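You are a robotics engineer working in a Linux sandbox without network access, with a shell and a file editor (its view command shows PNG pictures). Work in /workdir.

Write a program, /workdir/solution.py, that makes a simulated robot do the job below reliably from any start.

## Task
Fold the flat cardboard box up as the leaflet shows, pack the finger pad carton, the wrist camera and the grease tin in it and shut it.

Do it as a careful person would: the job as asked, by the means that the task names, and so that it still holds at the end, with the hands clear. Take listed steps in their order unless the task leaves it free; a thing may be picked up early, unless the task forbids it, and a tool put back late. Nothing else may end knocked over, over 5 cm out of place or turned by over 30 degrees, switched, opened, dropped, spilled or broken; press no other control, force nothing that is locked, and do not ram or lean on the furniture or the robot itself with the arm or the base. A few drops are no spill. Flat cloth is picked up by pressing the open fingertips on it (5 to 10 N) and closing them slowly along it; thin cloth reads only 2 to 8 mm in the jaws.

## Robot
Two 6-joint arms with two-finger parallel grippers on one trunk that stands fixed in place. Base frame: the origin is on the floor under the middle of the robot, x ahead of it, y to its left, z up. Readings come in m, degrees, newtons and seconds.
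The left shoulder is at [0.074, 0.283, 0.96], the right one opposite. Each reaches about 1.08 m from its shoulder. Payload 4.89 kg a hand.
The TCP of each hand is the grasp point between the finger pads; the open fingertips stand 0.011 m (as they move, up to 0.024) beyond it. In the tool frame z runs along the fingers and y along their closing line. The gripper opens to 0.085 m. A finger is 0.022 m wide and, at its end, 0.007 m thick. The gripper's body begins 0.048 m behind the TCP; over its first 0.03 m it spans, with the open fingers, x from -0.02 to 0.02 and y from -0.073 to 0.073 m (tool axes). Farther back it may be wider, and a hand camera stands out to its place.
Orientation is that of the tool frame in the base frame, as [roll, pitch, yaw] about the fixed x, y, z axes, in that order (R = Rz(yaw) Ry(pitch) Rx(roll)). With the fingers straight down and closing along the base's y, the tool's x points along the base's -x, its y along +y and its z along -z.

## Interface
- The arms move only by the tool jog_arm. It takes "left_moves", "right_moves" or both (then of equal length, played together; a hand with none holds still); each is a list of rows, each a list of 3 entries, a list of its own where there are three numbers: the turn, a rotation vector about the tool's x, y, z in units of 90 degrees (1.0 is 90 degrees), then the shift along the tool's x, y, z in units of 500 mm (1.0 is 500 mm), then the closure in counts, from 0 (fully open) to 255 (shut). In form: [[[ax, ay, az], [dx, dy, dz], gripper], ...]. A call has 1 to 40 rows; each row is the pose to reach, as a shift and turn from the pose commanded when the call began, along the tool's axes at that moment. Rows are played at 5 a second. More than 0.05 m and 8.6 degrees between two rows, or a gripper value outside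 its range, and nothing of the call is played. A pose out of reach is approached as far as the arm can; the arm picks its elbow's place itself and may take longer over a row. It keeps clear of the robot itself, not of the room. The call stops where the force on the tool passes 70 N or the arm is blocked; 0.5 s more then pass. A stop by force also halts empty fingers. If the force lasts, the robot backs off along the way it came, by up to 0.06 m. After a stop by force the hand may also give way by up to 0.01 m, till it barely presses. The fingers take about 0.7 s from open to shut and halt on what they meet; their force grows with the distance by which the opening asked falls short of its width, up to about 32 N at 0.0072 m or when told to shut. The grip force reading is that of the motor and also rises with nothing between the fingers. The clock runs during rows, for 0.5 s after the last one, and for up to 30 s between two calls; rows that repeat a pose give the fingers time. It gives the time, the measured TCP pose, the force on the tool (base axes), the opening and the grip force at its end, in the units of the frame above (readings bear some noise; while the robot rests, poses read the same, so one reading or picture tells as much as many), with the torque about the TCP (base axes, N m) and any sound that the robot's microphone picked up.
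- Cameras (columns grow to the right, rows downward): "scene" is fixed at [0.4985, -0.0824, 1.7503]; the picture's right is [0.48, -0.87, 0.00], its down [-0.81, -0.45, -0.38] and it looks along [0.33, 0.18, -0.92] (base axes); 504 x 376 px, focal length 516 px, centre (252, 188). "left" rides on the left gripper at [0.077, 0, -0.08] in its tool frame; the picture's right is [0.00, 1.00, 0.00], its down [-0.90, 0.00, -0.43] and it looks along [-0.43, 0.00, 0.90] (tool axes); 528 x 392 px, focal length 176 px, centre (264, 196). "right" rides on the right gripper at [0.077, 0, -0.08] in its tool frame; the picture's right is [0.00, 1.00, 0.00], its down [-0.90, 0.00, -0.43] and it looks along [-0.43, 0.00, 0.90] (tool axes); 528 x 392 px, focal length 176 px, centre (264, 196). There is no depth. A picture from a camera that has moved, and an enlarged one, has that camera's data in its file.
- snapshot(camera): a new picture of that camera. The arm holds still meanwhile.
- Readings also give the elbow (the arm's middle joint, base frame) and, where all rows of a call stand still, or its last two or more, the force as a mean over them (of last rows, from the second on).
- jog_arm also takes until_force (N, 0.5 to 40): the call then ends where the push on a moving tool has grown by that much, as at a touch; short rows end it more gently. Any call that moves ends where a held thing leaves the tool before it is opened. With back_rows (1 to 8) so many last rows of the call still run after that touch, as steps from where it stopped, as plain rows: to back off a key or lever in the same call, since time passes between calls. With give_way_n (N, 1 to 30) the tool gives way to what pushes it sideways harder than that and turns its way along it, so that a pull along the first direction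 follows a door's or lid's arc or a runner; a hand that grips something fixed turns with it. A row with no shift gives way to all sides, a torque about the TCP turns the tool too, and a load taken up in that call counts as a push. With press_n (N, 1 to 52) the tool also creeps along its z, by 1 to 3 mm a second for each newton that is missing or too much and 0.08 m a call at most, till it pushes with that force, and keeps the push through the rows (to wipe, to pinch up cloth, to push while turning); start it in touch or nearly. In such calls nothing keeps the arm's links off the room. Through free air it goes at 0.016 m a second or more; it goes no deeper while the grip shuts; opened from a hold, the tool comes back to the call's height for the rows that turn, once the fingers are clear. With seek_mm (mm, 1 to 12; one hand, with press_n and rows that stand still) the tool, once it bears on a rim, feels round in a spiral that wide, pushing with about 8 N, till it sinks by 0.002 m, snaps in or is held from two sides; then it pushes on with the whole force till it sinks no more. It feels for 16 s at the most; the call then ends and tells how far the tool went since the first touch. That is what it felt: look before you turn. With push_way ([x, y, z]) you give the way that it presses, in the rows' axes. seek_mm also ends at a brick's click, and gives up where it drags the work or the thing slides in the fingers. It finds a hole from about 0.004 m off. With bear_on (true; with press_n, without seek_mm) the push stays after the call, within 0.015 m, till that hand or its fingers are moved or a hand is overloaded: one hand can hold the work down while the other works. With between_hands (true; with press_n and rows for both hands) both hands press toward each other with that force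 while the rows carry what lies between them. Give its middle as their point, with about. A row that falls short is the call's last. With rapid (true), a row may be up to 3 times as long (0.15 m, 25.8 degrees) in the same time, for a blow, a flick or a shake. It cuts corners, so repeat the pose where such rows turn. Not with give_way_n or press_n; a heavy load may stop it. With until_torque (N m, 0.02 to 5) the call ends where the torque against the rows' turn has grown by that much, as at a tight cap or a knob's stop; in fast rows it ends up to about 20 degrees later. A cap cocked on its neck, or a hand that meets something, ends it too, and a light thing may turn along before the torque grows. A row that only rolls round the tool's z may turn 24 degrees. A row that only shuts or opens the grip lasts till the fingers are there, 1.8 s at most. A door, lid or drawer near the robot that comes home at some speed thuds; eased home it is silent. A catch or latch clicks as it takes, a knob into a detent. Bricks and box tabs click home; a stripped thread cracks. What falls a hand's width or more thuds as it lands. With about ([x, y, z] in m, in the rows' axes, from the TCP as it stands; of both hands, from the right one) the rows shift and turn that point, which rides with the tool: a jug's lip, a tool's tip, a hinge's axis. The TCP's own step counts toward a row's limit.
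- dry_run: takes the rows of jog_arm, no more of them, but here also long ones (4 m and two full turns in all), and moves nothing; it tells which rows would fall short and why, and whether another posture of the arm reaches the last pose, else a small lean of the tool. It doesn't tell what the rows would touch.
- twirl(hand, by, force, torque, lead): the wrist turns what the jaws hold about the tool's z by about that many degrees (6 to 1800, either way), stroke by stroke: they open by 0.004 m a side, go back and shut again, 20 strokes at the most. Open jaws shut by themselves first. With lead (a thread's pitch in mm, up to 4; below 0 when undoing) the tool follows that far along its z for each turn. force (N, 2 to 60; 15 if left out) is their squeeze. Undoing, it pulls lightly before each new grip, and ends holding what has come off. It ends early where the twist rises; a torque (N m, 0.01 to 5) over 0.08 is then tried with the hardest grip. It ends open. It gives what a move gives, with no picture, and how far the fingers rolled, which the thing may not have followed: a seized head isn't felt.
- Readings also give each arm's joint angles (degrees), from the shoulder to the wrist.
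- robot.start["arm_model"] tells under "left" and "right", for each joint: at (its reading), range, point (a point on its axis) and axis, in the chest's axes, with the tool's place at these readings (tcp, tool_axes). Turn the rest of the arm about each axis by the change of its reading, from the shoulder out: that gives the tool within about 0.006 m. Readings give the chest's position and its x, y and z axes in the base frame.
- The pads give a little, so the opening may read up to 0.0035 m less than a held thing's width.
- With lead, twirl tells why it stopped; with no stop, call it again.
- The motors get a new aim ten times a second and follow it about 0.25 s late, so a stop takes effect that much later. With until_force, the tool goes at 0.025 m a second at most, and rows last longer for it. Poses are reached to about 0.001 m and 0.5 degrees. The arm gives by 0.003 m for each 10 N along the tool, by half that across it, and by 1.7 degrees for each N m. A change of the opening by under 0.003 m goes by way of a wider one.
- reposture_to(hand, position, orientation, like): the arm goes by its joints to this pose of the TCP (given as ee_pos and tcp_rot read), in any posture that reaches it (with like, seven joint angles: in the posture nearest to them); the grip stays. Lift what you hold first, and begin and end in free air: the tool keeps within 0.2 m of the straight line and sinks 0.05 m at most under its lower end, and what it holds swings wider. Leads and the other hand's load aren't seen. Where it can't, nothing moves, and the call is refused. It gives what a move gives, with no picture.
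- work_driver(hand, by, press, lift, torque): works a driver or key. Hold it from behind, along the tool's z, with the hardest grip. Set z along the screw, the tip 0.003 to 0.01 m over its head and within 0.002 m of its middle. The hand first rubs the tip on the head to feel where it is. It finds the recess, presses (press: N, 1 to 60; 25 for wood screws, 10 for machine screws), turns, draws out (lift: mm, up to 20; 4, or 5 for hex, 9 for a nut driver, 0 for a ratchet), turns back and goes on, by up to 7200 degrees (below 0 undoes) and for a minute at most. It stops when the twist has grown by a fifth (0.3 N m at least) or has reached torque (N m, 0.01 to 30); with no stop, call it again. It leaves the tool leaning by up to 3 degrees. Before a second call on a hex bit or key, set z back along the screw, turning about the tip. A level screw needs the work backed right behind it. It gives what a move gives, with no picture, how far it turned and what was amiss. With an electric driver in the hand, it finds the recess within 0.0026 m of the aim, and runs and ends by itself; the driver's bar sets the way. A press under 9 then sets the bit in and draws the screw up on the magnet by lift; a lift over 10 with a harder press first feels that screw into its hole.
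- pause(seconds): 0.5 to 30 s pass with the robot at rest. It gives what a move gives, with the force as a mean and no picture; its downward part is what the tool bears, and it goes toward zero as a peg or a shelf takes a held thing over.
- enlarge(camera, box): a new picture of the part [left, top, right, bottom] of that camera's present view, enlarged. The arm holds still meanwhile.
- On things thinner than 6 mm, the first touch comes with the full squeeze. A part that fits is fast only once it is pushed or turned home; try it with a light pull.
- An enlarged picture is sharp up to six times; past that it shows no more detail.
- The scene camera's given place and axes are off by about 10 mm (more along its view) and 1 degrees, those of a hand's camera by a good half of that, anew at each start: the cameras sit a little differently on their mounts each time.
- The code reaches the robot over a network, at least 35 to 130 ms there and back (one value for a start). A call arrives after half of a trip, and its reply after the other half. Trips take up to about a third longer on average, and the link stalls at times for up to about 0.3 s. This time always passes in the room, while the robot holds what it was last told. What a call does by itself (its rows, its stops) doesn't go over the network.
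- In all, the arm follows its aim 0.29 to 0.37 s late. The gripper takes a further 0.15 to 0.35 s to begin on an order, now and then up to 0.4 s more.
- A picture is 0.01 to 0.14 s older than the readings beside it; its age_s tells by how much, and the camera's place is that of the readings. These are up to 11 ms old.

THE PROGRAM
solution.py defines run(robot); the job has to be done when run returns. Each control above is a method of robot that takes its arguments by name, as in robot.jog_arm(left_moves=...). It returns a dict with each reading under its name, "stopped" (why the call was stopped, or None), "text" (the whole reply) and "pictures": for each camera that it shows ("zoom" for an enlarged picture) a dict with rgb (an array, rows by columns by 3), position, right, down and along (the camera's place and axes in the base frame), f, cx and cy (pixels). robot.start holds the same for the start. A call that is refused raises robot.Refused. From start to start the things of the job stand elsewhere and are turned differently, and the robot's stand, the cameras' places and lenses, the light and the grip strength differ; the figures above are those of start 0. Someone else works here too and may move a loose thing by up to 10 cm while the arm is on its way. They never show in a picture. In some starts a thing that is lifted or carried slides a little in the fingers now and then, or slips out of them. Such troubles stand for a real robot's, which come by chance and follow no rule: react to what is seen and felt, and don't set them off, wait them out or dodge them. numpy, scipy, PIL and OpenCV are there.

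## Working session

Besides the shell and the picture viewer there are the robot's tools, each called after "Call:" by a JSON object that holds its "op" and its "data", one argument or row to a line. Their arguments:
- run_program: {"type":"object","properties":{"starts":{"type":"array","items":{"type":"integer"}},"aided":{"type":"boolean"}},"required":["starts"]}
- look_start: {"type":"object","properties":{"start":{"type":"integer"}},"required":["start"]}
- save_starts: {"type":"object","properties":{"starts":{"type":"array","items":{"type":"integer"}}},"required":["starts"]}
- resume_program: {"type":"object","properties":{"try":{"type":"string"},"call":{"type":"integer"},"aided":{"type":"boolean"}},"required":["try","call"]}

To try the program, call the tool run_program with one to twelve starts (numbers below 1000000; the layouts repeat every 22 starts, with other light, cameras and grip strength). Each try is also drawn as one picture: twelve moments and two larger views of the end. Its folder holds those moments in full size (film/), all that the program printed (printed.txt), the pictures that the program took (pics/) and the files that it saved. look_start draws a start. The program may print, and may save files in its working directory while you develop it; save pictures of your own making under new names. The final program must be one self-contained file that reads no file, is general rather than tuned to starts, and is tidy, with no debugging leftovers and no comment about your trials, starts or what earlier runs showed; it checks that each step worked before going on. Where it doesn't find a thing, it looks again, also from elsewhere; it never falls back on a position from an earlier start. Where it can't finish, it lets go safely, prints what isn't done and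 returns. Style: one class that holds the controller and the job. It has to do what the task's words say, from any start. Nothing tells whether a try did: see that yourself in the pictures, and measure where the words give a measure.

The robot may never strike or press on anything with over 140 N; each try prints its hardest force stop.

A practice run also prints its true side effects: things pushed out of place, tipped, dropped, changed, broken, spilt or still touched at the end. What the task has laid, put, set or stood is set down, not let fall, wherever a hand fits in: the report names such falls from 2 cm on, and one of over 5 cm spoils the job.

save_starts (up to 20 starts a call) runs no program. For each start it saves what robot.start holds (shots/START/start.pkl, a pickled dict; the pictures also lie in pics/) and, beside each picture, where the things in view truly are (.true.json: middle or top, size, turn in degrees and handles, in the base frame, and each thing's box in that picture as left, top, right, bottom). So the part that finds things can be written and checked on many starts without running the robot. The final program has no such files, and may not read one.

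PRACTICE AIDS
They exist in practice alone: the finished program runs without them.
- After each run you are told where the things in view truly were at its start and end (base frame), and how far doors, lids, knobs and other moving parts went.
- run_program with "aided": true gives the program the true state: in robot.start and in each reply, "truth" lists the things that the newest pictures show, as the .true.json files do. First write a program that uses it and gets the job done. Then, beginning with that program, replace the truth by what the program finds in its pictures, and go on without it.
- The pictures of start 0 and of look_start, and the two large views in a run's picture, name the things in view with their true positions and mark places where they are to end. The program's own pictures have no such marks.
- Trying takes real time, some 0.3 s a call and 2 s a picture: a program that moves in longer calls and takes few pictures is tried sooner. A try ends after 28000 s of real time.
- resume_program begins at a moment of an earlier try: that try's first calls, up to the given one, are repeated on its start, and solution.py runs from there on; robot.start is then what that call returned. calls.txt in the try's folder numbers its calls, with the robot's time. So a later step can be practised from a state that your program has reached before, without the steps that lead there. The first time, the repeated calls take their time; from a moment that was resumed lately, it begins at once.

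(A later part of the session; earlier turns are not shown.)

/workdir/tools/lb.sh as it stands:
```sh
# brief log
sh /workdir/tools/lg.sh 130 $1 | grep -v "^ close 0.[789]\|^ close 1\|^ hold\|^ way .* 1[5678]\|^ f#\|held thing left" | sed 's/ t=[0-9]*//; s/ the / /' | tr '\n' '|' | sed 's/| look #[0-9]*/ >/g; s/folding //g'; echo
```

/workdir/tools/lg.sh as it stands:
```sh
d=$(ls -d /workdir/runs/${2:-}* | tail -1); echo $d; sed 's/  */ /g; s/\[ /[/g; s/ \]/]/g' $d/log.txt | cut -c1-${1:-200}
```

Call:
{"op": "run_program", "data": {
  "starts": [47,64,68,70,44,62,43,45,49,50],
  "aided": true
}}

```text
start 47: the program ran to its end; ended at 1188 s after 519 calls; force stops 0; side effects: none; picture: runs/039_start47/film.png
truly, at the start (base frame, m): flat cardboard box middle [0.772, 0.081, 0.741], turned 64.0 degrees; finger pad carton middle [0.981, -0.083, 0.75], turned 68.0 degrees; flat cardboard box inside top [0.771, 0.082, 0.743], turned 64.0 degrees; wrist camera middle [0.902, -0.267, 0.749], turned 57.0 degrees; grease tin middle [1.084, -0.147, 0.749], turned 161.0 degrees; flat cardboard box right back ear middle [0.724, 0.237, 0.741], turned to 0.0 degrees (shut 90.0, open 0.0); flat cardboard box back wall middle [0.671, 0.131, 0.741], turned to -0.0 degrees (shut 90.0, open 0.0); flat cardboard box right lid wing middle [0.619, 0.277, 0.741], turned to 0.0 degrees (shut 90.0, open 0.0); flat cardboard box lid middle [0.574, 0.179, 0.741], turned to 0.0 degrees (shut 90.0, open 0.0); flat cardboard box right side middle [0.825, 0.187, 0.741], turned to 0.0 degrees (shut 90.0, open 0.0); flat cardboard box left back ear middle [0.619, 0.025, 0.741], turned to 0.0 degrees (shut 90.0, open 0.0); flat cardboard box lid flap middle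 [0.481, 0.225, 0.741], turned to 0.0 degrees (shut 90.0, open 0.0); flat cardboard box left lid wing middle [0.523, 0.084, 0.741], turned to 0.0 degrees (shut 90.0, open 0.0); flat cardboard box left side middle [0.72, -0.025, 0.741], turned to 0.0 degrees (shut 90.0, open 0.0); flat cardboard box right front ear middle [0.925, 0.136, 0.741], turned to -0.0 degrees (shut 90.0, open 0.0); flat cardboard box left front ear middle [0.821, -0.075, 0.741], turned to -0.0 degrees (shut 90.0, open 0.0)
truly, at the end (base frame, m): flat cardboard box left lid wing middle [0.625, -0.009, 0.774], turned to 88.9 degrees (shut 90.0, open 0.0); flat cardboard box left side middle [0.625, -0.015, 0.768], turned to 89.3 degrees (shut 90.0, open 0.0); flat cardboard box back wall middle [0.608, 0.111, 0.768], turned to 87.6 degrees (shut 90.0, open 0.0); flat cardboard box lid middle [0.673, 0.064, 0.794], turned to 92.5 degrees (shut 90.0, open 0.0); flat cardboard box wall top middle [0.747, 0.011, 0.795], turned to 78.1 degrees (shut 90.0, open 0.0); flat cardboard box inner wall middle [0.743, 0.013, 0.77], turned to 100.9 degrees (shut 90.0, open 0.0); flat cardboard box front wall middle [0.749, 0.009, 0.768], turned to 89.6 degrees (shut 90.0, open 0.0); flat cardboard box right side middle [0.733, 0.134, 0.768], turned to 89.3 degrees (shut 90.0, open 0.0)
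truly, parts that move: flat cardboard box right back ear turns from 90 (shut) to 0 (open) degrees: 0 at the start, -41.9 to 132.5 on the way, 89.8 at the end; flat cardboard box back wall turns from 90 (shut) to 0 (open) degrees: -0 at the start, -2.1 to 90.5 on the way, 87.6 at the end; flat cardboard box right lid wing turns from 90 (shut) to 0 (open) degrees: 0 at the start, 0 to 168.9 on the way, 89.3 at the end; flat cardboard box lid turns from 90 (shut) to 0 (open) degrees: 0 at the start, -0.9 to 92.5 on the way, 92.5 at the end; flat cardboard box right side turns from 90 (shut) to 0 (open) degrees: 0 at the start, 0 to 151.6 on the way, 89.3 at the end; flat cardboard box left back ear turns from 90 (shut) to 0 (open) degrees: 0 at the start, -50.2 to 132.2 on the way, 89.8 at the end; flat cardboard box lid flap turns from 90 (shut) to 0 (open) degrees: 0 at the start, 0 to 111.7 on the way, 87.3 at the end; flat cardboard box left lid wing turns from 90 (shut) to 0 (open) degrees: 0 at the start, 0 to 168 on the way, 88.9 at the end
The box is folded, packed and shut.

start 64: the program ran to its end; ended at 1130 s after 499 calls; force stops 0; side effects: none; picture: runs/039_start64/film.png
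truly, at the start (base frame, m): flat cardboard box middle [0.761, 0.161, 0.741], turned 71.0 degrees; finger pad carton middle [0.878, -0.151, 0.75], turned 139.0 degrees; flat cardboard box inside top [0.76, 0.162, 0.743], turned 71.0 degrees; wrist camera middle [0.813, -0.077, 0.749], turned -59.0 degrees; grease tin middle [1.034, 0.138, 0.749], turned 41.0 degrees; flat cardboard box right lid wing middle [0.583, 0.334, 0.741], turned to 0.0 degrees (shut 90.0, open 0.0); flat cardboard box lid flap middle [0.453, 0.264, 0.741], turned to 0.0 degrees (shut 90.0, open 0.0); flat cardboard box lid middle [0.552, 0.231, 0.741], turned to -0.0 degrees (shut 90.0, open 0.0); flat cardboard box right back ear middle [0.692, 0.309, 0.741], turned to 0.0 degrees (shut 90.0, open 0.0); flat cardboard box back wall middle [0.654, 0.197, 0.741], turned to -0.0 degrees (shut 90.0, open 0.0); flat cardboard box left side middle [0.724, 0.049, 0.741], turned to 0.0 degrees (shut 90.0, open 0.0); flat cardboard box left lid wing middle [0.514, 0.13, 0.741], turned to 0.0 degrees (shut 90.0, open 0.0); flat cardboard box left back ear middle [0.617, 0.085, 0.741], turned to 0.0 degrees (shut 90.0, open 0.0); flat cardboard box left front ear middle [0.831, 0.013, 0.741], turned to -0.0 degrees (shut 90.0, open 0.0); flat cardboard box right side middle [0.799, 0.273, 0.741], turned to -0.0 degrees (shut 90.0, open 0.0)
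truly, at the end (base frame, m): flat cardboard box left lid wing middle [0.574, 0.102, 0.774], turned to 88.6 degrees (shut 90.0, open 0.0); flat cardboard box left side middle [0.573, 0.096, 0.768], turned to 89.3 degrees (shut 90.0, open 0.0); flat cardboard box wall top middle [0.697, 0.089, 0.795], turned to 79.6 degrees (shut 90.0, open 0.0); flat cardboard box back wall middle [0.589, 0.222, 0.768], turned to 87.6 degrees (shut 90.0, open 0.0); flat cardboard box lid middle [0.64, 0.16, 0.794], turned to 92.5 degrees (shut 90.0, open 0.0); flat cardboard box lid flap middle [0.692, 0.096, 0.772], turned to 87.2 degrees (shut 90.0, open 0.0); flat cardboard box inner wall middle [0.695, 0.092, 0.77], turned to 99.5 degrees (shut 90.0, open 0.0); flat cardboard box front wall middle [0.699, 0.087, 0.768], turned to 89.6 degrees (shut 90.0, open 0.0); flat cardboard box right side middle [0.716, 0.212, 0.768], turned to 89.3 degrees (shut 90.0, open 0.0)
truly, parts that move: flat cardboard box right lid wing turns from 90 (shut) to 0 (open) degrees: 0 at the start, 0 to 170.2 on the way, 89.7 at the end; flat cardboard box lid flap turns from 90 (shut) to 0 (open) degrees: 0 at the start, 0 to 111.8 on the way, 87.2 at the end; flat cardboard box lid turns from 90 (shut) to 0 (open) degrees: -0 at the start, -0.9 to 92.5 on the way, 92.5 at the end; flat cardboard box right back ear turns from 90 (shut) to 0 (open) degrees: 0 at the start, -40.5 to 134 on the way, 89.8 at the end; flat cardboard box back wall turns from 90 (shut) to 0 (open) degrees: -0 at the start, -1.9 to 90.5 on the way, 87.6 at the end; flat cardboard box left side turns from 90 (shut) to 0 (open) degrees: 0 at the start, 0 to 151.1 on the way, 89.3 at the end; flat cardboard box left lid wing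 turns from 90 (shut) to 0 (open) degrees: 0 at the start, 0 to 171 on the way, 88.6 at the end; flat cardboard box left back ear turns from 90 (shut) to 0 (open) degrees: 0 at the start, -40.7 to 132.5 on the way, 89.8 at the end
The box is folded, packed and shut.

start 68: the program ran to its end; ended at 1174 s after 522 calls; force stops 0; side effects: none; picture: runs/039_start68/film.png
truly, at the start (base frame, m): flat cardboard box middle [0.758, 0.026, 0.741], turned 58.0 degrees; finger pad carton middle [0.856, -0.312, 0.75], turned 68.0 degrees; flat cardboard box inside top [0.756, 0.027, 0.743], turned 58.0 degrees; wrist camera middle [1.08, -0.182, 0.749], turned -78.0 degrees; grease tin middle [0.918, -0.237, 0.749], turned 24.0 degrees; flat cardboard box lid middle [0.569, 0.142, 0.741], turned to 0.0 degrees (shut 90.0, open 0.0); flat cardboard box left lid wing middle [0.51, 0.052, 0.741], turned to 0.0 degrees (shut 90.0, open 0.0); flat cardboard box lid flap middle [0.481, 0.196, 0.741], turned to 0.0 degrees (shut 90.0, open 0.0); flat cardboard box back wall middle [0.661, 0.085, 0.741], turned to -0.0 degrees (shut 90.0, open 0.0); flat cardboard box right lid wing middle [0.623, 0.235, 0.741], turned to 0.0 degrees (shut 90.0, open 0.0); flat cardboard box left back ear middle [0.6, -0.016, 0.741], turned to 0.0 degrees (shut 90.0, open 0.0); flat cardboard box right back ear middle [0.724, 0.185, 0.741], turned to 0.0 degrees (shut 90.0, open 0.0); flat cardboard box left side middle [0.696, -0.075, 0.741], turned to 0.0 degrees (shut 90.0, open 0.0); flat cardboard box right side middle [0.82, 0.126, 0.741], turned to 0.0 degrees (shut 90.0, open 0.0); box leaflet middle [0.871, 0.269, 0.873], turned -41.0 degrees; flat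 cardboard box front wall middle [0.854, -0.034, 0.741], turned to -0.0 degrees (shut 90.0, open 0.0)
truly, at the end (base frame, m): flat cardboard box left lid wing middle [0.565, -0.102, 0.773], turned to 89.0 degrees (shut 90.0, open 0.0); flat cardboard box left side middle [0.566, -0.108, 0.768], turned to 89.4 degrees (shut 90.0, open 0.0); flat cardboard box back wall middle [0.557, 0.019, 0.768], turned to 87.7 degrees (shut 90.0, open 0.0); flat cardboard box lid middle [0.619, -0.033, 0.793], turned to 93.0 degrees (shut 90.0, open 0.0); flat cardboard box wall top middle [0.689, -0.091, 0.795], turned to 79.2 degrees (shut 90.0, open 0.0); flat cardboard box right lid wing middle [0.678, 0.032, 0.773], turned to 89.3 degrees (shut 90.0, open 0.0); flat cardboard box inner wall middle [0.686, -0.089, 0.77], turned to 99.9 degrees (shut 90.0, open 0.0); flat cardboard box front wall middle [0.691, -0.093, 0.768], turned to 89.6 degrees (shut 90.0, open 0.0); flat cardboard box right side middle [0.684, 0.033, 0.768], turned to 89.4 degrees (shut 90.0, open 0.0)
truly, parts that move: flat cardboard box lid turns from 90 (shut) to 0 (open) degrees: 0 at the start, -0.4 to 93 on the way, 93 at the end; flat cardboard box left lid wing turns from 90 (shut) to 0 (open) degrees: 0 at the start, -0.8 to 168.5 on the way, 89 at the end; flat cardboard box lid flap turns from 90 (shut) to 0 (open) degrees: 0 at the start, 0 to 111.7 on the way, 86.8 at the end; flat cardboard box back wall turns from 90 (shut) to 0 (open) degrees: -0 at the start, -1.3 to 90.5 on the way, 87.7 at the end; flat cardboard box right lid wing turns from 90 (shut) to 0 (open) degrees: 0 at the start, 0 to 171.7 on the way, 89.3 at the end; flat cardboard box left back ear turns from 90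 (shut) to 0 (open) degrees: 0 at the start, -51.7 to 132.6 on the way, 89.8 at the end; flat cardboard box right back ear turns from 90 (shut) to 0 (open) degrees: 0 at the start, -46.1 to 133.3 on the way, 89.8 at the end; flat cardboard box left side turns from 90 (shut) to 0 (open) degrees: 0 at the start, 0 to 154.2 on the way, 89.4 at the end
The box is folded, packed and shut.

start 70: the program ran to its end; ended at 1183 s after 527 calls; force stops 0; side effects: none; picture: runs/039_start70/film.png
truly, at the start (base frame, m): flat cardboard box middle [0.686, 0.061, 0.741], turned 59.0 degrees; finger pad carton middle [1.03, -0.056, 0.75], turned 124.0 degrees; flat cardboard box inside top [0.685, 0.062, 0.743], turned 59.0 degrees; wrist camera middle [0.802, -0.185, 0.749], turned 112.0 degrees; grease tin middle [0.891, -0.098, 0.749], turned -49.0 degrees; flat cardboard box lid middle [0.497, 0.176, 0.741], turned to 0.0 degrees (shut 90.0, open 0.0); flat cardboard box back wall middle [0.589, 0.12, 0.741], turned to -0.0 degrees (shut 90.0, open 0.0); flat cardboard box right lid wing middle [0.55, 0.27, 0.741], turned to 0.0 degrees (shut 90.0, open 0.0); flat cardboard box left side middle [0.625, -0.04, 0.741], turned to 0.0 degrees (shut 90.0, open 0.0); flat cardboard box right back ear middle [0.651, 0.22, 0.741], turned to 0.0 degrees (shut 90.0, open 0.0); flat cardboard box lid flap middle [0.409, 0.229, 0.741], turned to 0.0 degrees (shut 90.0, open 0.0); flat cardboard box left lid wing middle [0.438, 0.086, 0.741], turned to 0.0 degrees (shut 90.0, open 0.0); flat cardboard box left back ear middle [0.529, 0.019, 0.741], turned to 0.0 degrees (shut 90.0, open 0.0); flat cardboard box left front ear middle [0.721, -0.098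, 0.741], turned to -0.0 degrees (shut 90.0, open 0.0); flat cardboard box right side middle [0.748, 0.162, 0.741], turned to 0.0 degrees (shut 90.0, open 0.0); flat cardboard box front wall middle [0.783, 0.002, 0.741], turned to -0.0 degrees (shut 90.0, open 0.0)
truly, at the end (base frame, m): flat cardboard box left lid wing middle [0.563, -0.019, 0.773], turned to 88.2 degrees (shut 90.0, open 0.0); flat cardboard box left side middle [0.562, -0.025, 0.768], turned to 89.4 degrees (shut 90.0, open 0.0); flat cardboard box back wall middle [0.571, 0.102, 0.768], turned to 87.7 degrees (shut 90.0, open 0.0); flat cardboard box wall top middle [0.686, -0.024, 0.795], turned to 74.5 degrees (shut 90.0, open 0.0); flat cardboard box lid middle [0.625, 0.042, 0.794], turned to 92.9 degrees (shut 90.0, open 0.0); flat cardboard box lid flap middle [0.681, -0.018, 0.771], turned to 86.9 degrees (shut 90.0, open 0.0); flat cardboard box inner wall middle [0.684, -0.022, 0.77], turned to 104.5 degrees (shut 90.0, open 0.0); flat cardboard box front wall middle [0.689, -0.027, 0.768], turned to 89.7 degrees (shut 90.0, open 0.0); flat cardboard box right side middle [0.697, 0.099, 0.768], turned to 89.4 degrees (shut 90.0, open 0.0)
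truly, parts that move: flat cardboard box lid turns from 90 (shut) to 0 (open) degrees: 0 at the start, -0.8 to 92.9 on the way, 92.9 at the end; flat cardboard box back wall turns from 90 (shut) to 0 (open) degrees: -0 at the start, -2.1 to 90.5 on the way, 87.7 at the end; flat cardboard box right lid wing turns from 90 (shut) to 0 (open) degrees: 0 at the start, 0 to 168.2 on the way, 88.5 at the end; flat cardboard box left side turns from 90 (shut) to 0 (open) degrees: 0 at the start, 0 to 157.7 on the way, 89.4 at the end; flat cardboard box right back ear turns from 90 (shut) to 0 (open) degrees: 0 at the start, -34.9 to 133.2 on the way, 89.9 at the end; flat cardboard box lid flap turns from 90 (shut) to 0 (open) degrees: 0 at the start, 0 to 113.2 on the way, 86.9 at the end; flat cardboard box left lid wing turns from 90 (shut) to 0 (open) degrees: 0 at the start, 0 to 166.8 on the way, 88.2 at the end; flat cardboard box left back ear turns from 90 (shut) to 0 (open) degrees: 0 at the start, -64 to 132 on the way, 89.9 at the end
packing the finger pad carton: the finger pad carton is not where it was
The box is folded, packed and shut.

start 44: the program ran to its end; ended at 1365 s after 591 calls; force stops 0; side effects: none; picture: runs/039_start44/film.png
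truly, at the start (base frame, m): flat cardboard box middle [0.761, 0.127, 0.741], turned 29.0 degrees; finger pad carton middle [1.01, 0.1, 0.75], turned 165.0 degrees; flat cardboard box inside top [0.761, 0.129, 0.743], turned 29.0 degrees; wrist camera middle [1.053, -0.234, 0.749], turned -40.0 degrees; grease tin middle [0.874, -0.104, 0.749], turned -3.0 degrees; flat cardboard box lid middle [0.652, 0.32, 0.741], turned to 0.0 degrees (shut 90.0, open 0.0); flat cardboard box left lid wing middle [0.557, 0.27, 0.741], turned to 0.0 degrees (shut 90.0, open 0.0); flat cardboard box back wall middle [0.706, 0.226, 0.741], turned to -0.0 degrees (shut 90.0, open 0.0); flat cardboard box lid flap middle [0.602, 0.41, 0.741], turned to 0.0 degrees (shut 90.0, open 0.0); flat cardboard box right lid wing middle [0.745, 0.376, 0.741], turned to 0.0 degrees (shut 90.0, open 0.0); flat cardboard box left back ear middle [0.603, 0.167, 0.741], turned to 0.0 degrees (shut 90.0, open 0.0); flat cardboard box right back ear middle [0.809, 0.283, 0.741], turned to 0.0 degrees (shut 90.0, open 0.0); flat cardboard box left front ear middle [0.714, -0.029, 0.741], turned to -0.0 degrees (shut 90.0, open 0.0); flat cardboard box left side middle [0.659, 0.069, 0.741], turned to 0.0 degrees (shut 90.0, open 0.0); flat cardboard box right side middle [0.864, 0.185, 0.741], turned to 0.0 degrees (shut 90.0, open 0.0); flat cardboard box inner wall middle [0.846, -0.023, 0.741], turned to -0.0 degrees (shut 90.0, open 0.0)
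truly, at the end (base frame, m): flat cardboard box middle [0.639, 0.121, 0.741], turned 17.0 degrees; finger pad carton middle [0.981, 0.16, 0.75], turned 155.0 degrees; flat cardboard box inside top [0.639, 0.123, 0.743], turned 17.0 degrees; wrist camera middle [1.053, -0.234, 0.749], turned -40.0 degrees; grease tin middle [0.874, -0.104, 0.749], turned -3.0 degrees; flat cardboard box lid flap middle [0.559, 0.384, 0.873], turned to 47.2 degrees (shut 90.0, open 0.0); flat cardboard box left lid wing middle [0.499, 0.282, 0.826], turned to 88.8 degrees (shut 90.0, open 0.0); flat cardboard box lid middle [0.58, 0.316, 0.807], turned to 11.6 degrees (shut 90.0, open 0.0); flat cardboard box right lid wing middle [0.666, 0.333, 0.826], turned to 88.7 degrees (shut 90.0, open 0.0); flat cardboard box wall top middle [0.664, 0.041, 0.795], turned to 80.3 degrees (shut 90.0, open 0.0); flat cardboard box left back ear middle [0.553, 0.186, 0.769], turned to 81.3 degrees (shut 90.0, open 0.0); flat cardboard box left side middle [0.551, 0.094, 0.768], turned to 88.6 degrees (shut 90.0, open 0.0); flat cardboard box inner wall middle [0.663, 0.045, 0.77], turned to 98.8 degrees (shut 90.0, open 0.0); flat cardboard box front wall middle [0.665, 0.038, 0.768], turned to 89.6 degrees (shut 90.0, open 0.0); flat cardboard box back wall middle [0.607, 0.227, 0.752], turned to 22.0 degrees (shut 90.0, open 0.0); flat cardboard box right back ear middle [0.674, 0.223, 0.769], turned to 81.6 degrees (shut 90.0, open 0.0)
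truly, parts that move: flat cardboard box lid turns from 90 (shut) to 0 (open) degrees: 0 at the start, -0.6 to 30.4 on the way, 11.6 at the end; flat cardboard box left lid wing turns from 90 (shut) to 0 (open) degrees: 0 at the start, 0 to 167.8 on the way, 88.8 at the end; flat cardboard box back wall turns from 90 (shut) to 0 (open) degrees: -0 at the start, -1.7 to 22 on the way, 22 at the end; flat cardboard box lid flap turns from 90 (shut) to 0 (open) degrees: 0 at the start, 0 to 112.9 on the way, 47.2 at the end; flat cardboard box right lid wing turns from 90 (shut) to 0 (open) degrees: 0 at the start, 0 to 169.8 on the way, 88.7 at the end; flat cardboard box left back ear turns from 90 (shut) to 0 (open) degrees: 0 at the start, -46.7 to 131.3 on the way, 81.3 at the end; flat cardboard box right back ear turns from 90 (shut) to 0 (open) degrees: 0 at the start, -35.4 to 131.7 on the way, 81.6 at the end; flat cardboard box left front ear turns from 90 (shut) to 0 (open) degrees: -0 at the start, -46.8 to 133.3 on the way, 89.6 at the end
packing the finger pad carton: the box has moved
packing the finger pad carton: the finger pad carton is not to be found
packing the finger pad carton: the finger pad carton is not to be found
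packing the finger pad carton: the finger pad carton is not to be found
packing the finger pad carton: the finger pad carton is not to be found
packing the finger pad carton: the finger pad carton is not to be found
packing the finger pad carton: the finger pad carton is not to be found
packing the finger pad carton: the finger pad carton is not to be found
Stopped: packing the finger pad carton fails again and again. Not done: packing the finger pad carton, packing the wrist camera, packing the grease tin, shutting the lid

start 62: the program ran to its end; ended at 1261 s after 568 calls; force stops 0; side effects: none; picture: runs/039_start62/film.png
truly, at the start (base frame, m): flat cardboard box middle [0.701, 0.275, 0.741], turned 58.0 degrees; finger pad carton middle [0.89, 0.094, 0.75], turned 38.0 degrees; flat cardboard box inside top [0.7, 0.276, 0.743], turned 58.0 degrees; wrist camera middle [0.873, -0.067, 0.749], turned 162.0 degrees; grease tin middle [1.049, 0.109, 0.749], turned -9.0 degrees; flat cardboard box back wall middle [0.605, 0.336, 0.741], turned to -0.0 degrees (shut 90.0, open 0.0); flat cardboard box right back ear middle [0.669, 0.435, 0.741], turned to 0.0 degrees (shut 90.0, open 0.0); flat cardboard box lid middle [0.514, 0.393, 0.741], turned to 0.0 degrees (shut 90.0, open 0.0); flat cardboard box right lid wing middle [0.569, 0.486, 0.741], turned to 0.0 degrees (shut 90.0, open 0.0); flat cardboard box right side middle [0.764, 0.375, 0.741], turned to 0.0 degrees (shut 90.0, open 0.0); flat cardboard box left back ear middle [0.543, 0.236, 0.741], turned to 0.0 degrees (shut 90.0, open 0.0); flat cardboard box left lid wing middle [0.454, 0.304, 0.741], turned to 0.0 degrees (shut 90.0, open 0.0); flat cardboard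 box left side middle [0.638, 0.175, 0.741], turned to 0.0 degrees (shut 90.0, open 0.0); flat cardboard box lid flap middle [0.427, 0.449, 0.741], turned to 0.0 degrees (shut 90.0, open 0.0); flat cardboard box front wall middle [0.797, 0.215, 0.741], turned to -0.0 degrees (shut 90.0, open 0.0); flat cardboard box right front ear middle [0.859, 0.315, 0.741], turned to -0.0 degrees (shut 90.0, open 0.0)
truly, at the end (base frame, m): flat cardboard box wall top middle [0.682, 0.146, 0.795], turned to 80.4 degrees (shut 90.0, open 0.0); flat cardboard box left lid wing middle [0.559, 0.158, 0.773], turned to 88.6 degrees (shut 90.0, open 0.0); flat cardboard box left side middle [0.558, 0.152, 0.768], turned to 89.4 degrees (shut 90.0, open 0.0); flat cardboard box lid flap middle [0.677, 0.153, 0.771], turned to 86.8 degrees (shut 90.0, open 0.0); flat cardboard box inner wall middle [0.679, 0.149, 0.77], turned to 98.7 degrees (shut 90.0, open 0.0); flat cardboard box front wall middle [0.684, 0.144, 0.768], turned to 89.5 degrees (shut 90.0, open 0.0); flat cardboard box lid middle [0.624, 0.216, 0.794], turned to 92.9 degrees (shut 90.0, open 0.0); flat cardboard box back wall middle [0.573, 0.278, 0.768], turned to 87.7 degrees (shut 90.0, open 0.0); flat cardboard box right side middle [0.7, 0.269, 0.768], turned to 89.4 degrees (shut 90.0, open 0.0)
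truly, parts that move: flat cardboard box back wall turns from 90 (shut) to 0 (open) degrees: -0 at the start, -1.8 to 90.5 on the way, 87.7 at the end; flat cardboard box right back ear turns from 90 (shut) to 0 (open) degrees: 0 at the start, -39.4 to 132.3 on the way, 89.8 at the end; flat cardboard box lid turns from 90 (shut) to 0 (open) degrees: 0 at the start, -0.8 to 92.9 on the way, 92.9 at the end; flat cardboard box right lid wing turns from 90 (shut) to 0 (open) degrees: 0 at the start, 0 to 171.3 on the way, 89.8 at the end; flat cardboard box right side turns from 90 (shut) to 0 (open) degrees: 0 at the start, 0 to 150.8 on the way, 89.4 at the end; flat cardboard box left back ear turns from 90 (shut) to 0 (open) degrees: 0 at the start, -52.1 to 133.3 on the way, 89.7 at the end; flat cardboard box left lid wing turns from 90 (shut) to 0 (open) degrees: 0 at the start, 0 to 167.8 on the way, 88.6 at the end; flat cardboard box left side turns from 90 (shut) to 0 (open) degrees: 0 at the start, 0 to 154.3 on the way, 89.4 at the end
packing the wrist camera: the wrist camera is not between the fingers
packing the wrist camera: the wrist camera is not between the fingers
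packing the grease tin: the grease tin is not between the fingers
The box is folded, packed and shut.

start 43: the program ran to its end; ended at 1093 s after 497 calls; force stops 0; side effects: none; picture: runs/039_start43/film.png
truly, at the start (base frame, m): flat cardboard box middle [0.623, 0.107, 0.741], turned 67.0 degrees; finger pad carton middle [0.741, -0.111, 0.75], turned 101.0 degrees; flat cardboard box inside top [0.622, 0.107, 0.743], turned 67.0 degrees; wrist camera middle [0.94, 0.07, 0.749], turned 158.0 degrees; grease tin middle [0.876, 0.01, 0.749], turned -156.0 degrees; flat cardboard box right back ear middle [0.567, 0.26, 0.741], turned to 0.0 degrees (shut 90.0, open 0.0); housing ring middle [0.986, -0.322, 0.755], turned -45.0 degrees; tennis ball middle [0.923, -0.113, 0.777], turned -9.0 degrees; flat cardboard box left front ear middle [0.68, -0.046, 0.741], turned to -0.0 degrees (shut 90.0, open 0.0); flat cardboard box right lid wing middle [0.46, 0.295, 0.741], turned to 0.0 degrees (shut 90.0, open 0.0); flat cardboard box right side middle [0.67, 0.215, 0.741], turned to 0.0 degrees (shut 90.0, open 0.0); odds dish middle [0.923, -0.113, 0.753], turned -9.0 degrees; box leaflet middle [0.927, 0.363, 0.873], turned -36.0 degrees; flat cardboard box back wall middle [0.519, 0.152, 0.741], turned to -0.0 degrees (shut 90.0, open 0.0); flat cardboard box right front ear middle [0.773, 0.17, 0.741], turned to -0.0 degrees (shut 90.0, open 0.0); flat cardboard box lid middle [0.42, 0.195, 0.741], turned to -0.0 degrees (shut 90.0, open 0.0)
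truly, at the end (base frame, m): flat cardboard box left lid wing middle [0.6, 0.093, 0.773], turned to 88.6 degrees (shut 90.0, open 0.0); flat cardboard box left side middle [0.599, 0.087, 0.768], turned to 89.3 degrees (shut 90.0, open 0.0); flat cardboard box back wall middle [0.613, 0.213, 0.768], turned to 87.6 degrees (shut 90.0, open 0.0); flat cardboard box wall top middle [0.723, 0.082, 0.795], turned to 79.7 degrees (shut 90.0, open 0.0); flat cardboard box lid middle [0.665, 0.151, 0.794], turned to 92.6 degrees (shut 90.0, open 0.0); flat cardboard box lid flap middle [0.717, 0.088, 0.772], turned to 87.1 degrees (shut 90.0, open 0.0); flat cardboard box inner wall middle [0.72, 0.085, 0.77], turned to 99.4 degrees (shut 90.0, open 0.0); flat cardboard box front wall middle [0.725, 0.079, 0.768], turned to 89.6 degrees (shut 90.0, open 0.0); flat cardboard box right side middle [0.74, 0.205, 0.768], turned to 89.3 degrees (shut 90.0, open 0.0)
truly, parts that move: flat cardboard box right back ear turns from 90 (shut) to 0 (open) degrees: 0 at the start, -44.4 to 131.7 on the way, 89.8 at the end; flat cardboard box left front ear turns from 90 (shut) to 0 (open) degrees: -0 at the start, -47.9 to 133.6 on the way, 89.6 at the end; flat cardboard box right lid wing turns from 90 (shut) to 0 (open) degrees: 0 at the start, 0 to 172 on the way, 89.2 at the end; flat cardboard box right side turns from 90 (shut) to 0 (open) degrees: 0 at the start, 0 to 152.2 on the way, 89.3 at the end; flat cardboard box back wall turns from 90 (shut) to 0 (open) degrees: -0 at the start, -1.6 to 90.5 on the way, 87.6 at the end; flat cardboard box right front ear turns from 90 (shut) to 0 (open) degrees: -0 at the start, -44.5 to 132 on the way, 89.8 at the end; flat cardboard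 box lid turns from 90 (shut) to 0 (open) degrees: -0 at the start, -0.4 to 92.6 on the way, 92.6 at the end; flat cardboard box lid flap turns from 90 (shut) to 0 (open) degrees: 0 at the start, 0 to 112.2 on the way, 87.1 at the end
The box is folded, packed and shut.

start 45: the program ran to its end; ended at 1155 s after 502 calls; force stops 0; side effects: none; picture: runs/039_start45/film.png
truly, at the start (base frame, m): flat cardboard box middle [0.792, 0.026, 0.741], turned 24.0 degrees; finger pad carton middle [0.979, -0.113, 0.75], turned 90.0 degrees; flat cardboard box inside top [0.791, 0.028, 0.743], turned 24.0 degrees; wrist camera middle [0.965, -0.254, 0.749], turned -67.0 degrees; grease tin middle [0.89, -0.213, 0.749], turned -41.0 degrees; flat cardboard box left lid wing middle [0.603, 0.188, 0.741], turned to 0.0 degrees (shut 90.0, open 0.0); flat cardboard box left back ear middle [0.638, 0.081, 0.741], turned to 0.0 degrees (shut 90.0, open 0.0); flat cardboard box lid middle [0.703, 0.229, 0.741], turned to 0.0 degrees (shut 90.0, open 0.0); flat cardboard box lid flap middle [0.661, 0.323, 0.741], turned to 0.0 degrees (shut 90.0, open 0.0); flat cardboard box back wall middle [0.746, 0.13, 0.741], turned to -0.0 degrees (shut 90.0, open 0.0); flat cardboard box left front ear middle [0.729, -0.125, 0.741], turned to -0.0 degrees (shut 90.0, open 0.0); flat cardboard box left side middle [0.684, -0.022, 0.741], turned to 0.0 degrees (shut 90.0, open 0.0); flat cardboard box right lid wing middle [0.8, 0.275, 0.741], turned to 0.0 degrees (shut 90.0, open 0.0)
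truly, at the end (base frame, m): flat cardboard box wall top middle [0.705, -0.032, 0.795], turned to 79.2 degrees (shut 90.0, open 0.0); flat cardboard box left lid wing middle [0.591, 0.015, 0.773], turned to 89.2 degrees (shut 90.0, open 0.0); flat cardboard box left side middle [0.589, 0.01, 0.768], turned to 89.4 degrees (shut 90.0, open 0.0); flat cardboard box lid middle [0.671, 0.051, 0.793], turned to 93.0 degrees (shut 90.0, open 0.0); flat cardboard box lid flap middle [0.702, -0.025, 0.77], turned to 86.8 degrees (shut 90.0, open 0.0); flat cardboard box inner wall middle [0.704, -0.029, 0.77], turned to 99.8 degrees (shut 90.0, open 0.0); flat cardboard box front wall middle [0.707, -0.036, 0.768], turned to 89.6 degrees (shut 90.0, open 0.0); flat cardboard box back wall middle [0.641, 0.126, 0.768], turned to 87.7 degrees (shut 90.0, open 0.0); flat cardboard box right side middle [0.759, 0.08, 0.768], turned to 89.4 degrees (shut 90.0, open 0.0)
truly, parts that move: flat cardboard box left lid wing turns from 90 (shut) to 0 (open) degrees: 0 at the start, 0 to 168 on the way, 89.2 at the end; flat cardboard box left back ear turns from 90 (shut) to 0 (open) degrees: 0 at the start, -58.3 to 131 on the way, 89.8 at the end; flat cardboard box lid turns from 90 (shut) to 0 (open) degrees: 0 at the start, -0.4 to 93 on the way, 93 at the end; flat cardboard box lid flap turns from 90 (shut) to 0 (open) degrees: 0 at the start, 0 to 111.3 on the way, 86.8 at the end; flat cardboard box back wall turns from 90 (shut) to 0 (open) degrees: -0 at the start, -1.3 to 90.5 on the way, 87.7 at the end; flat cardboard box left front ear turns from 90 (shut) to 0 (open) degrees: -0 at the start, -58.3 to 135.6 on the way, 89.6 at the end; flat cardboard box left side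 turns from 90 (shut) to 0 (open) degrees: 0 at the start, 0 to 156.1 on the way, 89.4 at the end; flat cardboard box right lid wing turns from 90 (shut) to 0 (open) degrees: 0 at the start, 0 to 172 on the way, 89.9 at the end
The box is folded, packed and shut.

start 49: the program ran to its end; ended at 1019 s after 446 calls; force stops 0; side effects: none; picture: runs/039_start49/film.png
truly, at the start (base frame, m): flat cardboard box middle [0.64, 0.196, 0.741], turned 45.0 degrees; finger pad carton middle [0.67, -0.059, 0.75], turned 89.0 degrees; flat cardboard box inside top [0.639, 0.197, 0.743], turned 45.0 degrees; wrist camera middle [0.835, 0.008, 0.749], turned 64.0 degrees; grease tin middle [0.903, -0.037, 0.749], turned 178.0 degrees; flat cardboard box back wall middle [0.56, 0.277, 0.741], turned to -0.0 degrees (shut 90.0, open 0.0); flat cardboard box right back ear middle [0.644, 0.359, 0.741], turned to 0.0 degrees (shut 90.0, open 0.0); flat cardboard box lid middle [0.484, 0.353, 0.741], turned to 0.0 degrees (shut 90.0, open 0.0); flat cardboard box right lid wing middle [0.558, 0.431, 0.741], turned to 0.0 degrees (shut 90.0, open 0.0); flat cardboard box left back ear middle [0.477, 0.193, 0.741], turned to 0.0 degrees (shut 90.0, open 0.0); flat cardboard box right side middle [0.724, 0.279, 0.741], turned to 0.0 degrees (shut 90.0, open 0.0); flat cardboard box left lid wing middle [0.405, 0.28, 0.741], turned to 0.0 degrees (shut 90.0, open 0.0); flat cardboard box left side middle [0.556, 0.113, 0.741], turned to 0.0 degrees (shut 90.0, open 0.0); flat cardboard box lid flap middle [0.411, 0.427, 0.741], turned to 0.0 degrees (shut 90.0, open 0.0); flat cardboard box front wall middle [0.72, 0.116, 0.741], turned to -0.0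 degrees (shut 90.0, open 0.0); tennis ball middle [0.842, -0.14, 0.777], turned -75.0 degrees
truly, at the end (base frame, m): flat cardboard box middle [0.6, 0.196, 0.741], turned 36.0 degrees; finger pad carton middle [0.735, -0.111, 0.75], turned 95.0 degrees; flat cardboard box inside top [0.599, 0.197, 0.743], turned 36.0 degrees; wrist camera middle [0.835, 0.008, 0.749], turned 64.0 degrees; grease tin middle [0.903, -0.037, 0.749], turned 178.0 degrees; flat cardboard box lid flap middle [0.438, 0.416, 0.876], turned to 46.1 degrees (shut 90.0, open 0.0); flat cardboard box right lid wing middle [0.555, 0.404, 0.827], turned to 89.0 degrees (shut 90.0, open 0.0); flat cardboard box lid middle [0.48, 0.359, 0.808], turned to 12.6 degrees (shut 90.0, open 0.0); flat cardboard box left lid wing middle [0.414, 0.3, 0.827], turned to 87.8 degrees (shut 90.0, open 0.0); flat cardboard box wall top middle [0.649, 0.129, 0.795], turned to 79.8 degrees (shut 90.0, open 0.0); flat cardboard box left side middle [0.526, 0.141, 0.768], turned to 88.7 degrees (shut 90.0, open 0.0); flat cardboard box inner wall middle [0.647, 0.132, 0.77], turned to 99.3 degrees (shut 90.0, open 0.0); flat cardboard box front wall middle [0.651, 0.126, 0.768], turned to 89.6 degrees (shut 90.0, open 0.0); flat cardboard box right back ear middle [0.599, 0.303, 0.769], turned to 82.5 degrees (shut 90.0, open 0.0); flat cardboard box back wall middle [0.534, 0.286, 0.752], turned to 22.1 degrees (shut 90.0, open 0.0); flat cardboard box left back ear middle [0.497, 0.229, 0.769], turned to 82.0 degrees (shut 90.0, open 0.0)
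truly, parts that move: flat cardboard box back wall turns from 90 (shut) to 0 (open) degrees: -0 at the start, -1.7 to 22.1 on the way, 22.1 at the end; flat cardboard box right back ear turns from 90 (shut) to 0 (open) degrees: 0 at the start, -41.3 to 133.2 on the way, 82.5 at the end; flat cardboard box lid turns from 90 (shut) to 0 (open) degrees: 0 at the start, -0.4 to 33.5 on the way, 12.6 at the end; flat cardboard box right lid wing turns from 90 (shut) to 0 (open) degrees: 0 at the start, 0 to 168.6 on the way, 89 at the end; flat cardboard box left back ear turns from 90 (shut) to 0 (open) degrees: 0 at the start, -53.7 to 131.9 on the way, 82 at the end; flat cardboard box right side turns from 90 (shut) to 0 (open) degrees: 0 at the start, 0 to 151.4 on the way, 88.6 at the end; flat cardboard box left lid wing turns from 90 (shut) to 0 (open) degrees: 0 at the start, 0 to 168.9 on the way, 87.8 at the end; flat cardboard box left side turns from 90 (shut) to 0 (open) degrees: 0 at the start, 0 to 154.8 on the way, 88.7 at the end
packing the finger pad carton: the finger pad carton is not between the fingers
packing the finger pad carton: the left hand has no clear way
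packing the finger pad carton: the left hand has no clear way
packing the finger pad carton: the left hand has no clear way
packing the finger pad carton: the left hand has no clear way
packing the finger pad carton: the left hand has no clear way
packing the finger pad carton: the left hand has no clear way
packing the finger pad carton: the left hand has no clear way
Stopped: packing the finger pad carton fails again and again. Not done: packing the finger pad carton, packing the wrist camera, packing the grease tin, shutting the lid

start 50: the program ran to its end; ended at 1197 s after 527 calls; force stops 0; side effects: none; picture: runs/039_start50/film.png
truly, at the start (base frame, m): flat cardboard box middle [0.706, -0.008, 0.741], turned 39.0 degrees; finger pad carton middle [0.818, -0.251, 0.75], turned 175.0 degrees; flat cardboard box inside top [0.705, -0.006, 0.743], turned 39.0 degrees; wrist camera middle [0.867, -0.35, 0.749], turned 162.0 degrees; grease tin middle [0.933, -0.217, 0.749], turned 158.0 degrees; flat cardboard box lid middle [0.567, 0.165, 0.741], turned to 0.0 degrees (shut 90.0, open 0.0); flat cardboard box back wall middle [0.635, 0.081, 0.741], turned to -0.0 degrees (shut 90.0, open 0.0); flat cardboard box right lid wing middle [0.649, 0.235, 0.741], turned to 0.0 degrees (shut 90.0, open 0.0); flat cardboard box right back ear middle [0.727, 0.154, 0.741], turned to 0.0 degrees (shut 90.0, open 0.0); flat cardboard box left lid wing middle [0.481, 0.1, 0.741], turned to 0.0 degrees (shut 90.0, open 0.0); flat cardboard box left back ear middle [0.543, 0.006, 0.741], turned to 0.0 degrees (shut 90.0, open 0.0); flat cardboard box lid flap middle [0.502, 0.245, 0.741], turned to 0.0 degrees (shut 90.0, open 0.0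); flat cardboard box left front ear middle [0.684, -0.169, 0.741], turned to -0.0 degrees (shut 90.0, open 0.0); flat cardboard box right side middle [0.798, 0.066, 0.741], turned to 0.0 degrees (shut 90.0, open 0.0); flat cardboard box left side middle [0.614, -0.082, 0.741], turned to 0.0 degrees (shut 90.0, open 0.0); box leaflet middle [0.931, 0.206, 0.873], turned -59.0 degrees
truly, at the end (base frame, m): flat cardboard box left lid wing middle [0.575, -0.08, 0.774], turned to 89.1 degrees (shut 90.0, open 0.0); flat cardboard box left side middle [0.575, -0.085, 0.768], turned to 89.2 degrees (shut 90.0, open 0.0); flat cardboard box back wall middle [0.557, 0.04, 0.768], turned to 87.6 degrees (shut 90.0, open 0.0); flat cardboard box lid middle [0.622, -0.006, 0.795], turned to 92.0 degrees (shut 90.0, open 0.0); flat cardboard box wall top middle [0.696, -0.059, 0.795], turned to 77.6 degrees (shut 90.0, open 0.0); flat cardboard box right lid wing middle [0.676, 0.063, 0.774], turned to 88.2 degrees (shut 90.0, open 0.0); flat cardboard box right side middle [0.681, 0.064, 0.768], turned to 89.2 degrees (shut 90.0, open 0.0); flat cardboard box inner wall middle [0.693, -0.057, 0.77], turned to 101.5 degrees (shut 90.0, open 0.0); flat cardboard box front wall middle [0.699, -0.061, 0.768], turned to 89.6 degrees (shut 90.0, open 0.0)
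truly, parts that move: flat cardboard box lid turns from 90 (shut) to 0 (open) degrees: 0 at the start, -0.3 to 92 on the way, 92 at the end; flat cardboard box back wall turns from 90 (shut) to 0 (open) degrees: -0 at the start, -2 to 90.5 on the way, 87.6 at the end; flat cardboard box right lid wing turns from 90 (shut) to 0 (open) degrees: 0 at the start, 0 to 169.1 on the way, 88.2 at the end; flat cardboard box right back ear turns from 90 (shut) to 0 (open) degrees: 0 at the start, -41.5 to 136.9 on the way, 89.8 at the end; flat cardboard box left lid wing turns from 90 (shut) to 0 (open) degrees: 0 at the start, -0.4 to 167.8 on the way, 89.1 at the end; flat cardboard box left back ear turns from 90 (shut) to 0 (open) degrees: 0 at the start, -52.4 to 131.3 on the way, 89.8 at the end; flat cardboard box lid flap turns from 90 (shut) to 0 (open) degrees: 0 at the start, 0 to 109.4 on the way, 87.6 at the end; flat cardboard box left front ear turns from 90 (shut) to 0 (open) degrees: -0 at the start, -52.5 to 132.7 on the way, 89.6 at the end
folding the far wing: the edge slipped off the finger
The box is folded, packed and shut.
```

```bash
cd /workdir && sh tools/lb.sh 039_start44 | head -120; wc -l src/*.py
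```

```text
/workdir/runs/039_start44|survey 0.98 [761.3 127.8 29.5] |near side #26 > 0.99 [0.4 0.4 0.1] nfe=-33(-33) ns=82(81) nbe=-33(-33) |far side #54| slide left n [-80. 0. 0.] > 0.99 [-0.1 0.2 -0.1]  > 0.99 [-0.2 0.5 -0.1] fbe=-32(-31) |near front ear #98 > 0.99 [-0.3 0.4 -0.1] nfe=85(77) |far front ear #122 > 0.99 [-0.1 0.4 -0.1] |near back ear #146 > 0.99 [0.1 0.5 0.] ns=72(71) nbe=81(74) |far back ear #170 > 0.99 [-0.1 0.2 0.] fbe=82(81) |squaring near side #194 > 0.93 [-0.7 0.6 -0.1] ns=82(82) |squaring far side #216 > 0.99 [-0.1 0.5 0.] |rolling front wall #238 > 0.98 MOVED [5.4 -0.9 -2.6] [-0.3 0.8 -0.2] nfe=90(90) ns=89(90) wt=81(90) iw=98(90) fw=90(90) |near wing #292 > 0.99 [0.3 0.7 -0.1] nw=89(89) |far wing #320 > 0.97 [-0.4 0.7 -0.1] fw=89(90) |flap #348 > 0.98 [-0.2 0.7 -0.1] flap=57(58) |raising lid #377 > 0.97 [-0.3 0.5 0.] flap=47(48) lid=12(11) bw=21(22) |packing finger pad carton #402| carry left lean 23 span 44 [-40. 43.3] [-1.6 0.5 -180.]| see f 1.00 [-27.7 57.8] [-0.3 -1.7]| carry left lean 23 span 44 [-40. 28.7] [-0.3 -1.7 -180.2]| see f 0.95 [0. 3.] [-0.3 1.3]|!! packing finger pad carton: the box has moved > 0.96 MOVED [-46.3 -3.6 -9.9] [-0.9 0.4 -0.2] |packing finger pad carton #430| see f -0.60 [-162. 282.] [-402.6 -91.7]| see f -0.92 [72. -56.3] [-270.6 -95.2]| see f -1.00 [91.5 293.2] [-291. 60.4]| see f 0.00 [187.5 211.5] [53.3 -267.9]| see f -0.83 [245.3 -3.] [-279.2 -94.9]|!! packing finger pad carton: the finger pad carton is not to be found > 0.98 [-0.8 0.4 -0.1] |packing finger pad carton #453| see f -0.60 [-162. 282.] [-402.1 -91.5]| see f -0.42 [-114. 38.3] [-456.5 -0.6]| see f -1.00 [51. 294.] [-331. 61.4]| see f 0.00 [183.7 212.2] [50.1 -267.]| see f -0.84 [243.7 -3.7] [-280.2 -95.4]|!! packing finger pad carton: the finger pad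 carton is not to be found > 0.98 [-0.8 0.4 -0.1] |packing finger pad carton #476| see f -0.60 [-165.7 288.] [-405.8 -85.5]| see f -0.97 [87. -49.5] [-255.5 -88.3]| see f -1.00 [51. 295.5] [-330.9 62.9]| see f 0.00 [187.5 211.5] [53.9 -267.7]| see f -0.84 [242.2 -4.5] [-281.6 -96.2]|!! packing finger pad carton: the finger pad carton is not to be found > 0.98 [-0.8 0.4 -0.1] |packing finger pad carton #499| see f -0.60 [-159.7 282.] [-399.8 -91.5]| see f -0.46 [-111.7 36.] [-454.3 -2.8]| see f -1.00 [62.2 290.3] [-319.7 57.7]| see f 0.00 [189.7 210.7] [56.2 -268.4]| see f -0.85 [243. -3.7] [-280.9 -95.4]|!! packing finger pad carton: the finger pad carton is not to be found > 0.99 [-0.8 0.4 -0.1] |packing finger pad carton #522| see f -0.60 [-159.8 282.] [-399.9 -91.6]| see f -0.41 [-113.2 35.3] [-455.8 -3.6]| see f -1.00 [87. 291.8] [-295.1 59.1]| see f 0.00 [184.5 212.2] [50.8 -267.]| see f -0.87 [243.8 -3.7] [-280.2 -95.5]|!! packing finger pad carton: the finger pad carton is not to be found > 0.99 [-0.8 0.5 -0.1] |packing finger pad carton #545| see f -0.60 [-159.7 282.] [-399.8 -91.5]| see f -0.47 [-111.8 35.2] [-454.2 -3.5]| see f -1.00 [57.7 288.8] [-324.3 56.2]| see f 0.00 [183. 211.5] [49.4 -267.7]| see f -0.83 [243.7 -3.8] [-280.2 -95.4]|!! packing finger pad carton: the finger pad carton is not to be found > 0.98 [-0.9 0.5 -0.1] |packing finger pad carton #568| see f -0.60 [-163.5 284.3] [-403.7 -89.3]| see f -0.46 [-111.8 35.3] [-454.3 -3.6]| see f -1.00 [90.7 299.3] [-291.4 66.6]| see f 0.00 [184.5 212.3] [50.7 -267.]| see f -0.81 [242.3 -3.8] [-281.8 -95.5]|!! packing finger pad carton: the finger pad carton is not to be found > 0.98 [-0.8 0.5 -0.1] |packing finger pad carton #591|!! Stopped: packing finger pad carton fails again and again. Not done: packing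 the finger pad carton, packing the wrist camera|end calls 591 pics 210 time 1364 real 2598 cpu 260 mem 423|
  308 src/00_head.py
  128 src/05_paths.py
  168 src/10_init.py
  411 src/20_vision.py
  118 src/30_plan.py
  491 src/40_job.py
 1624 total
```

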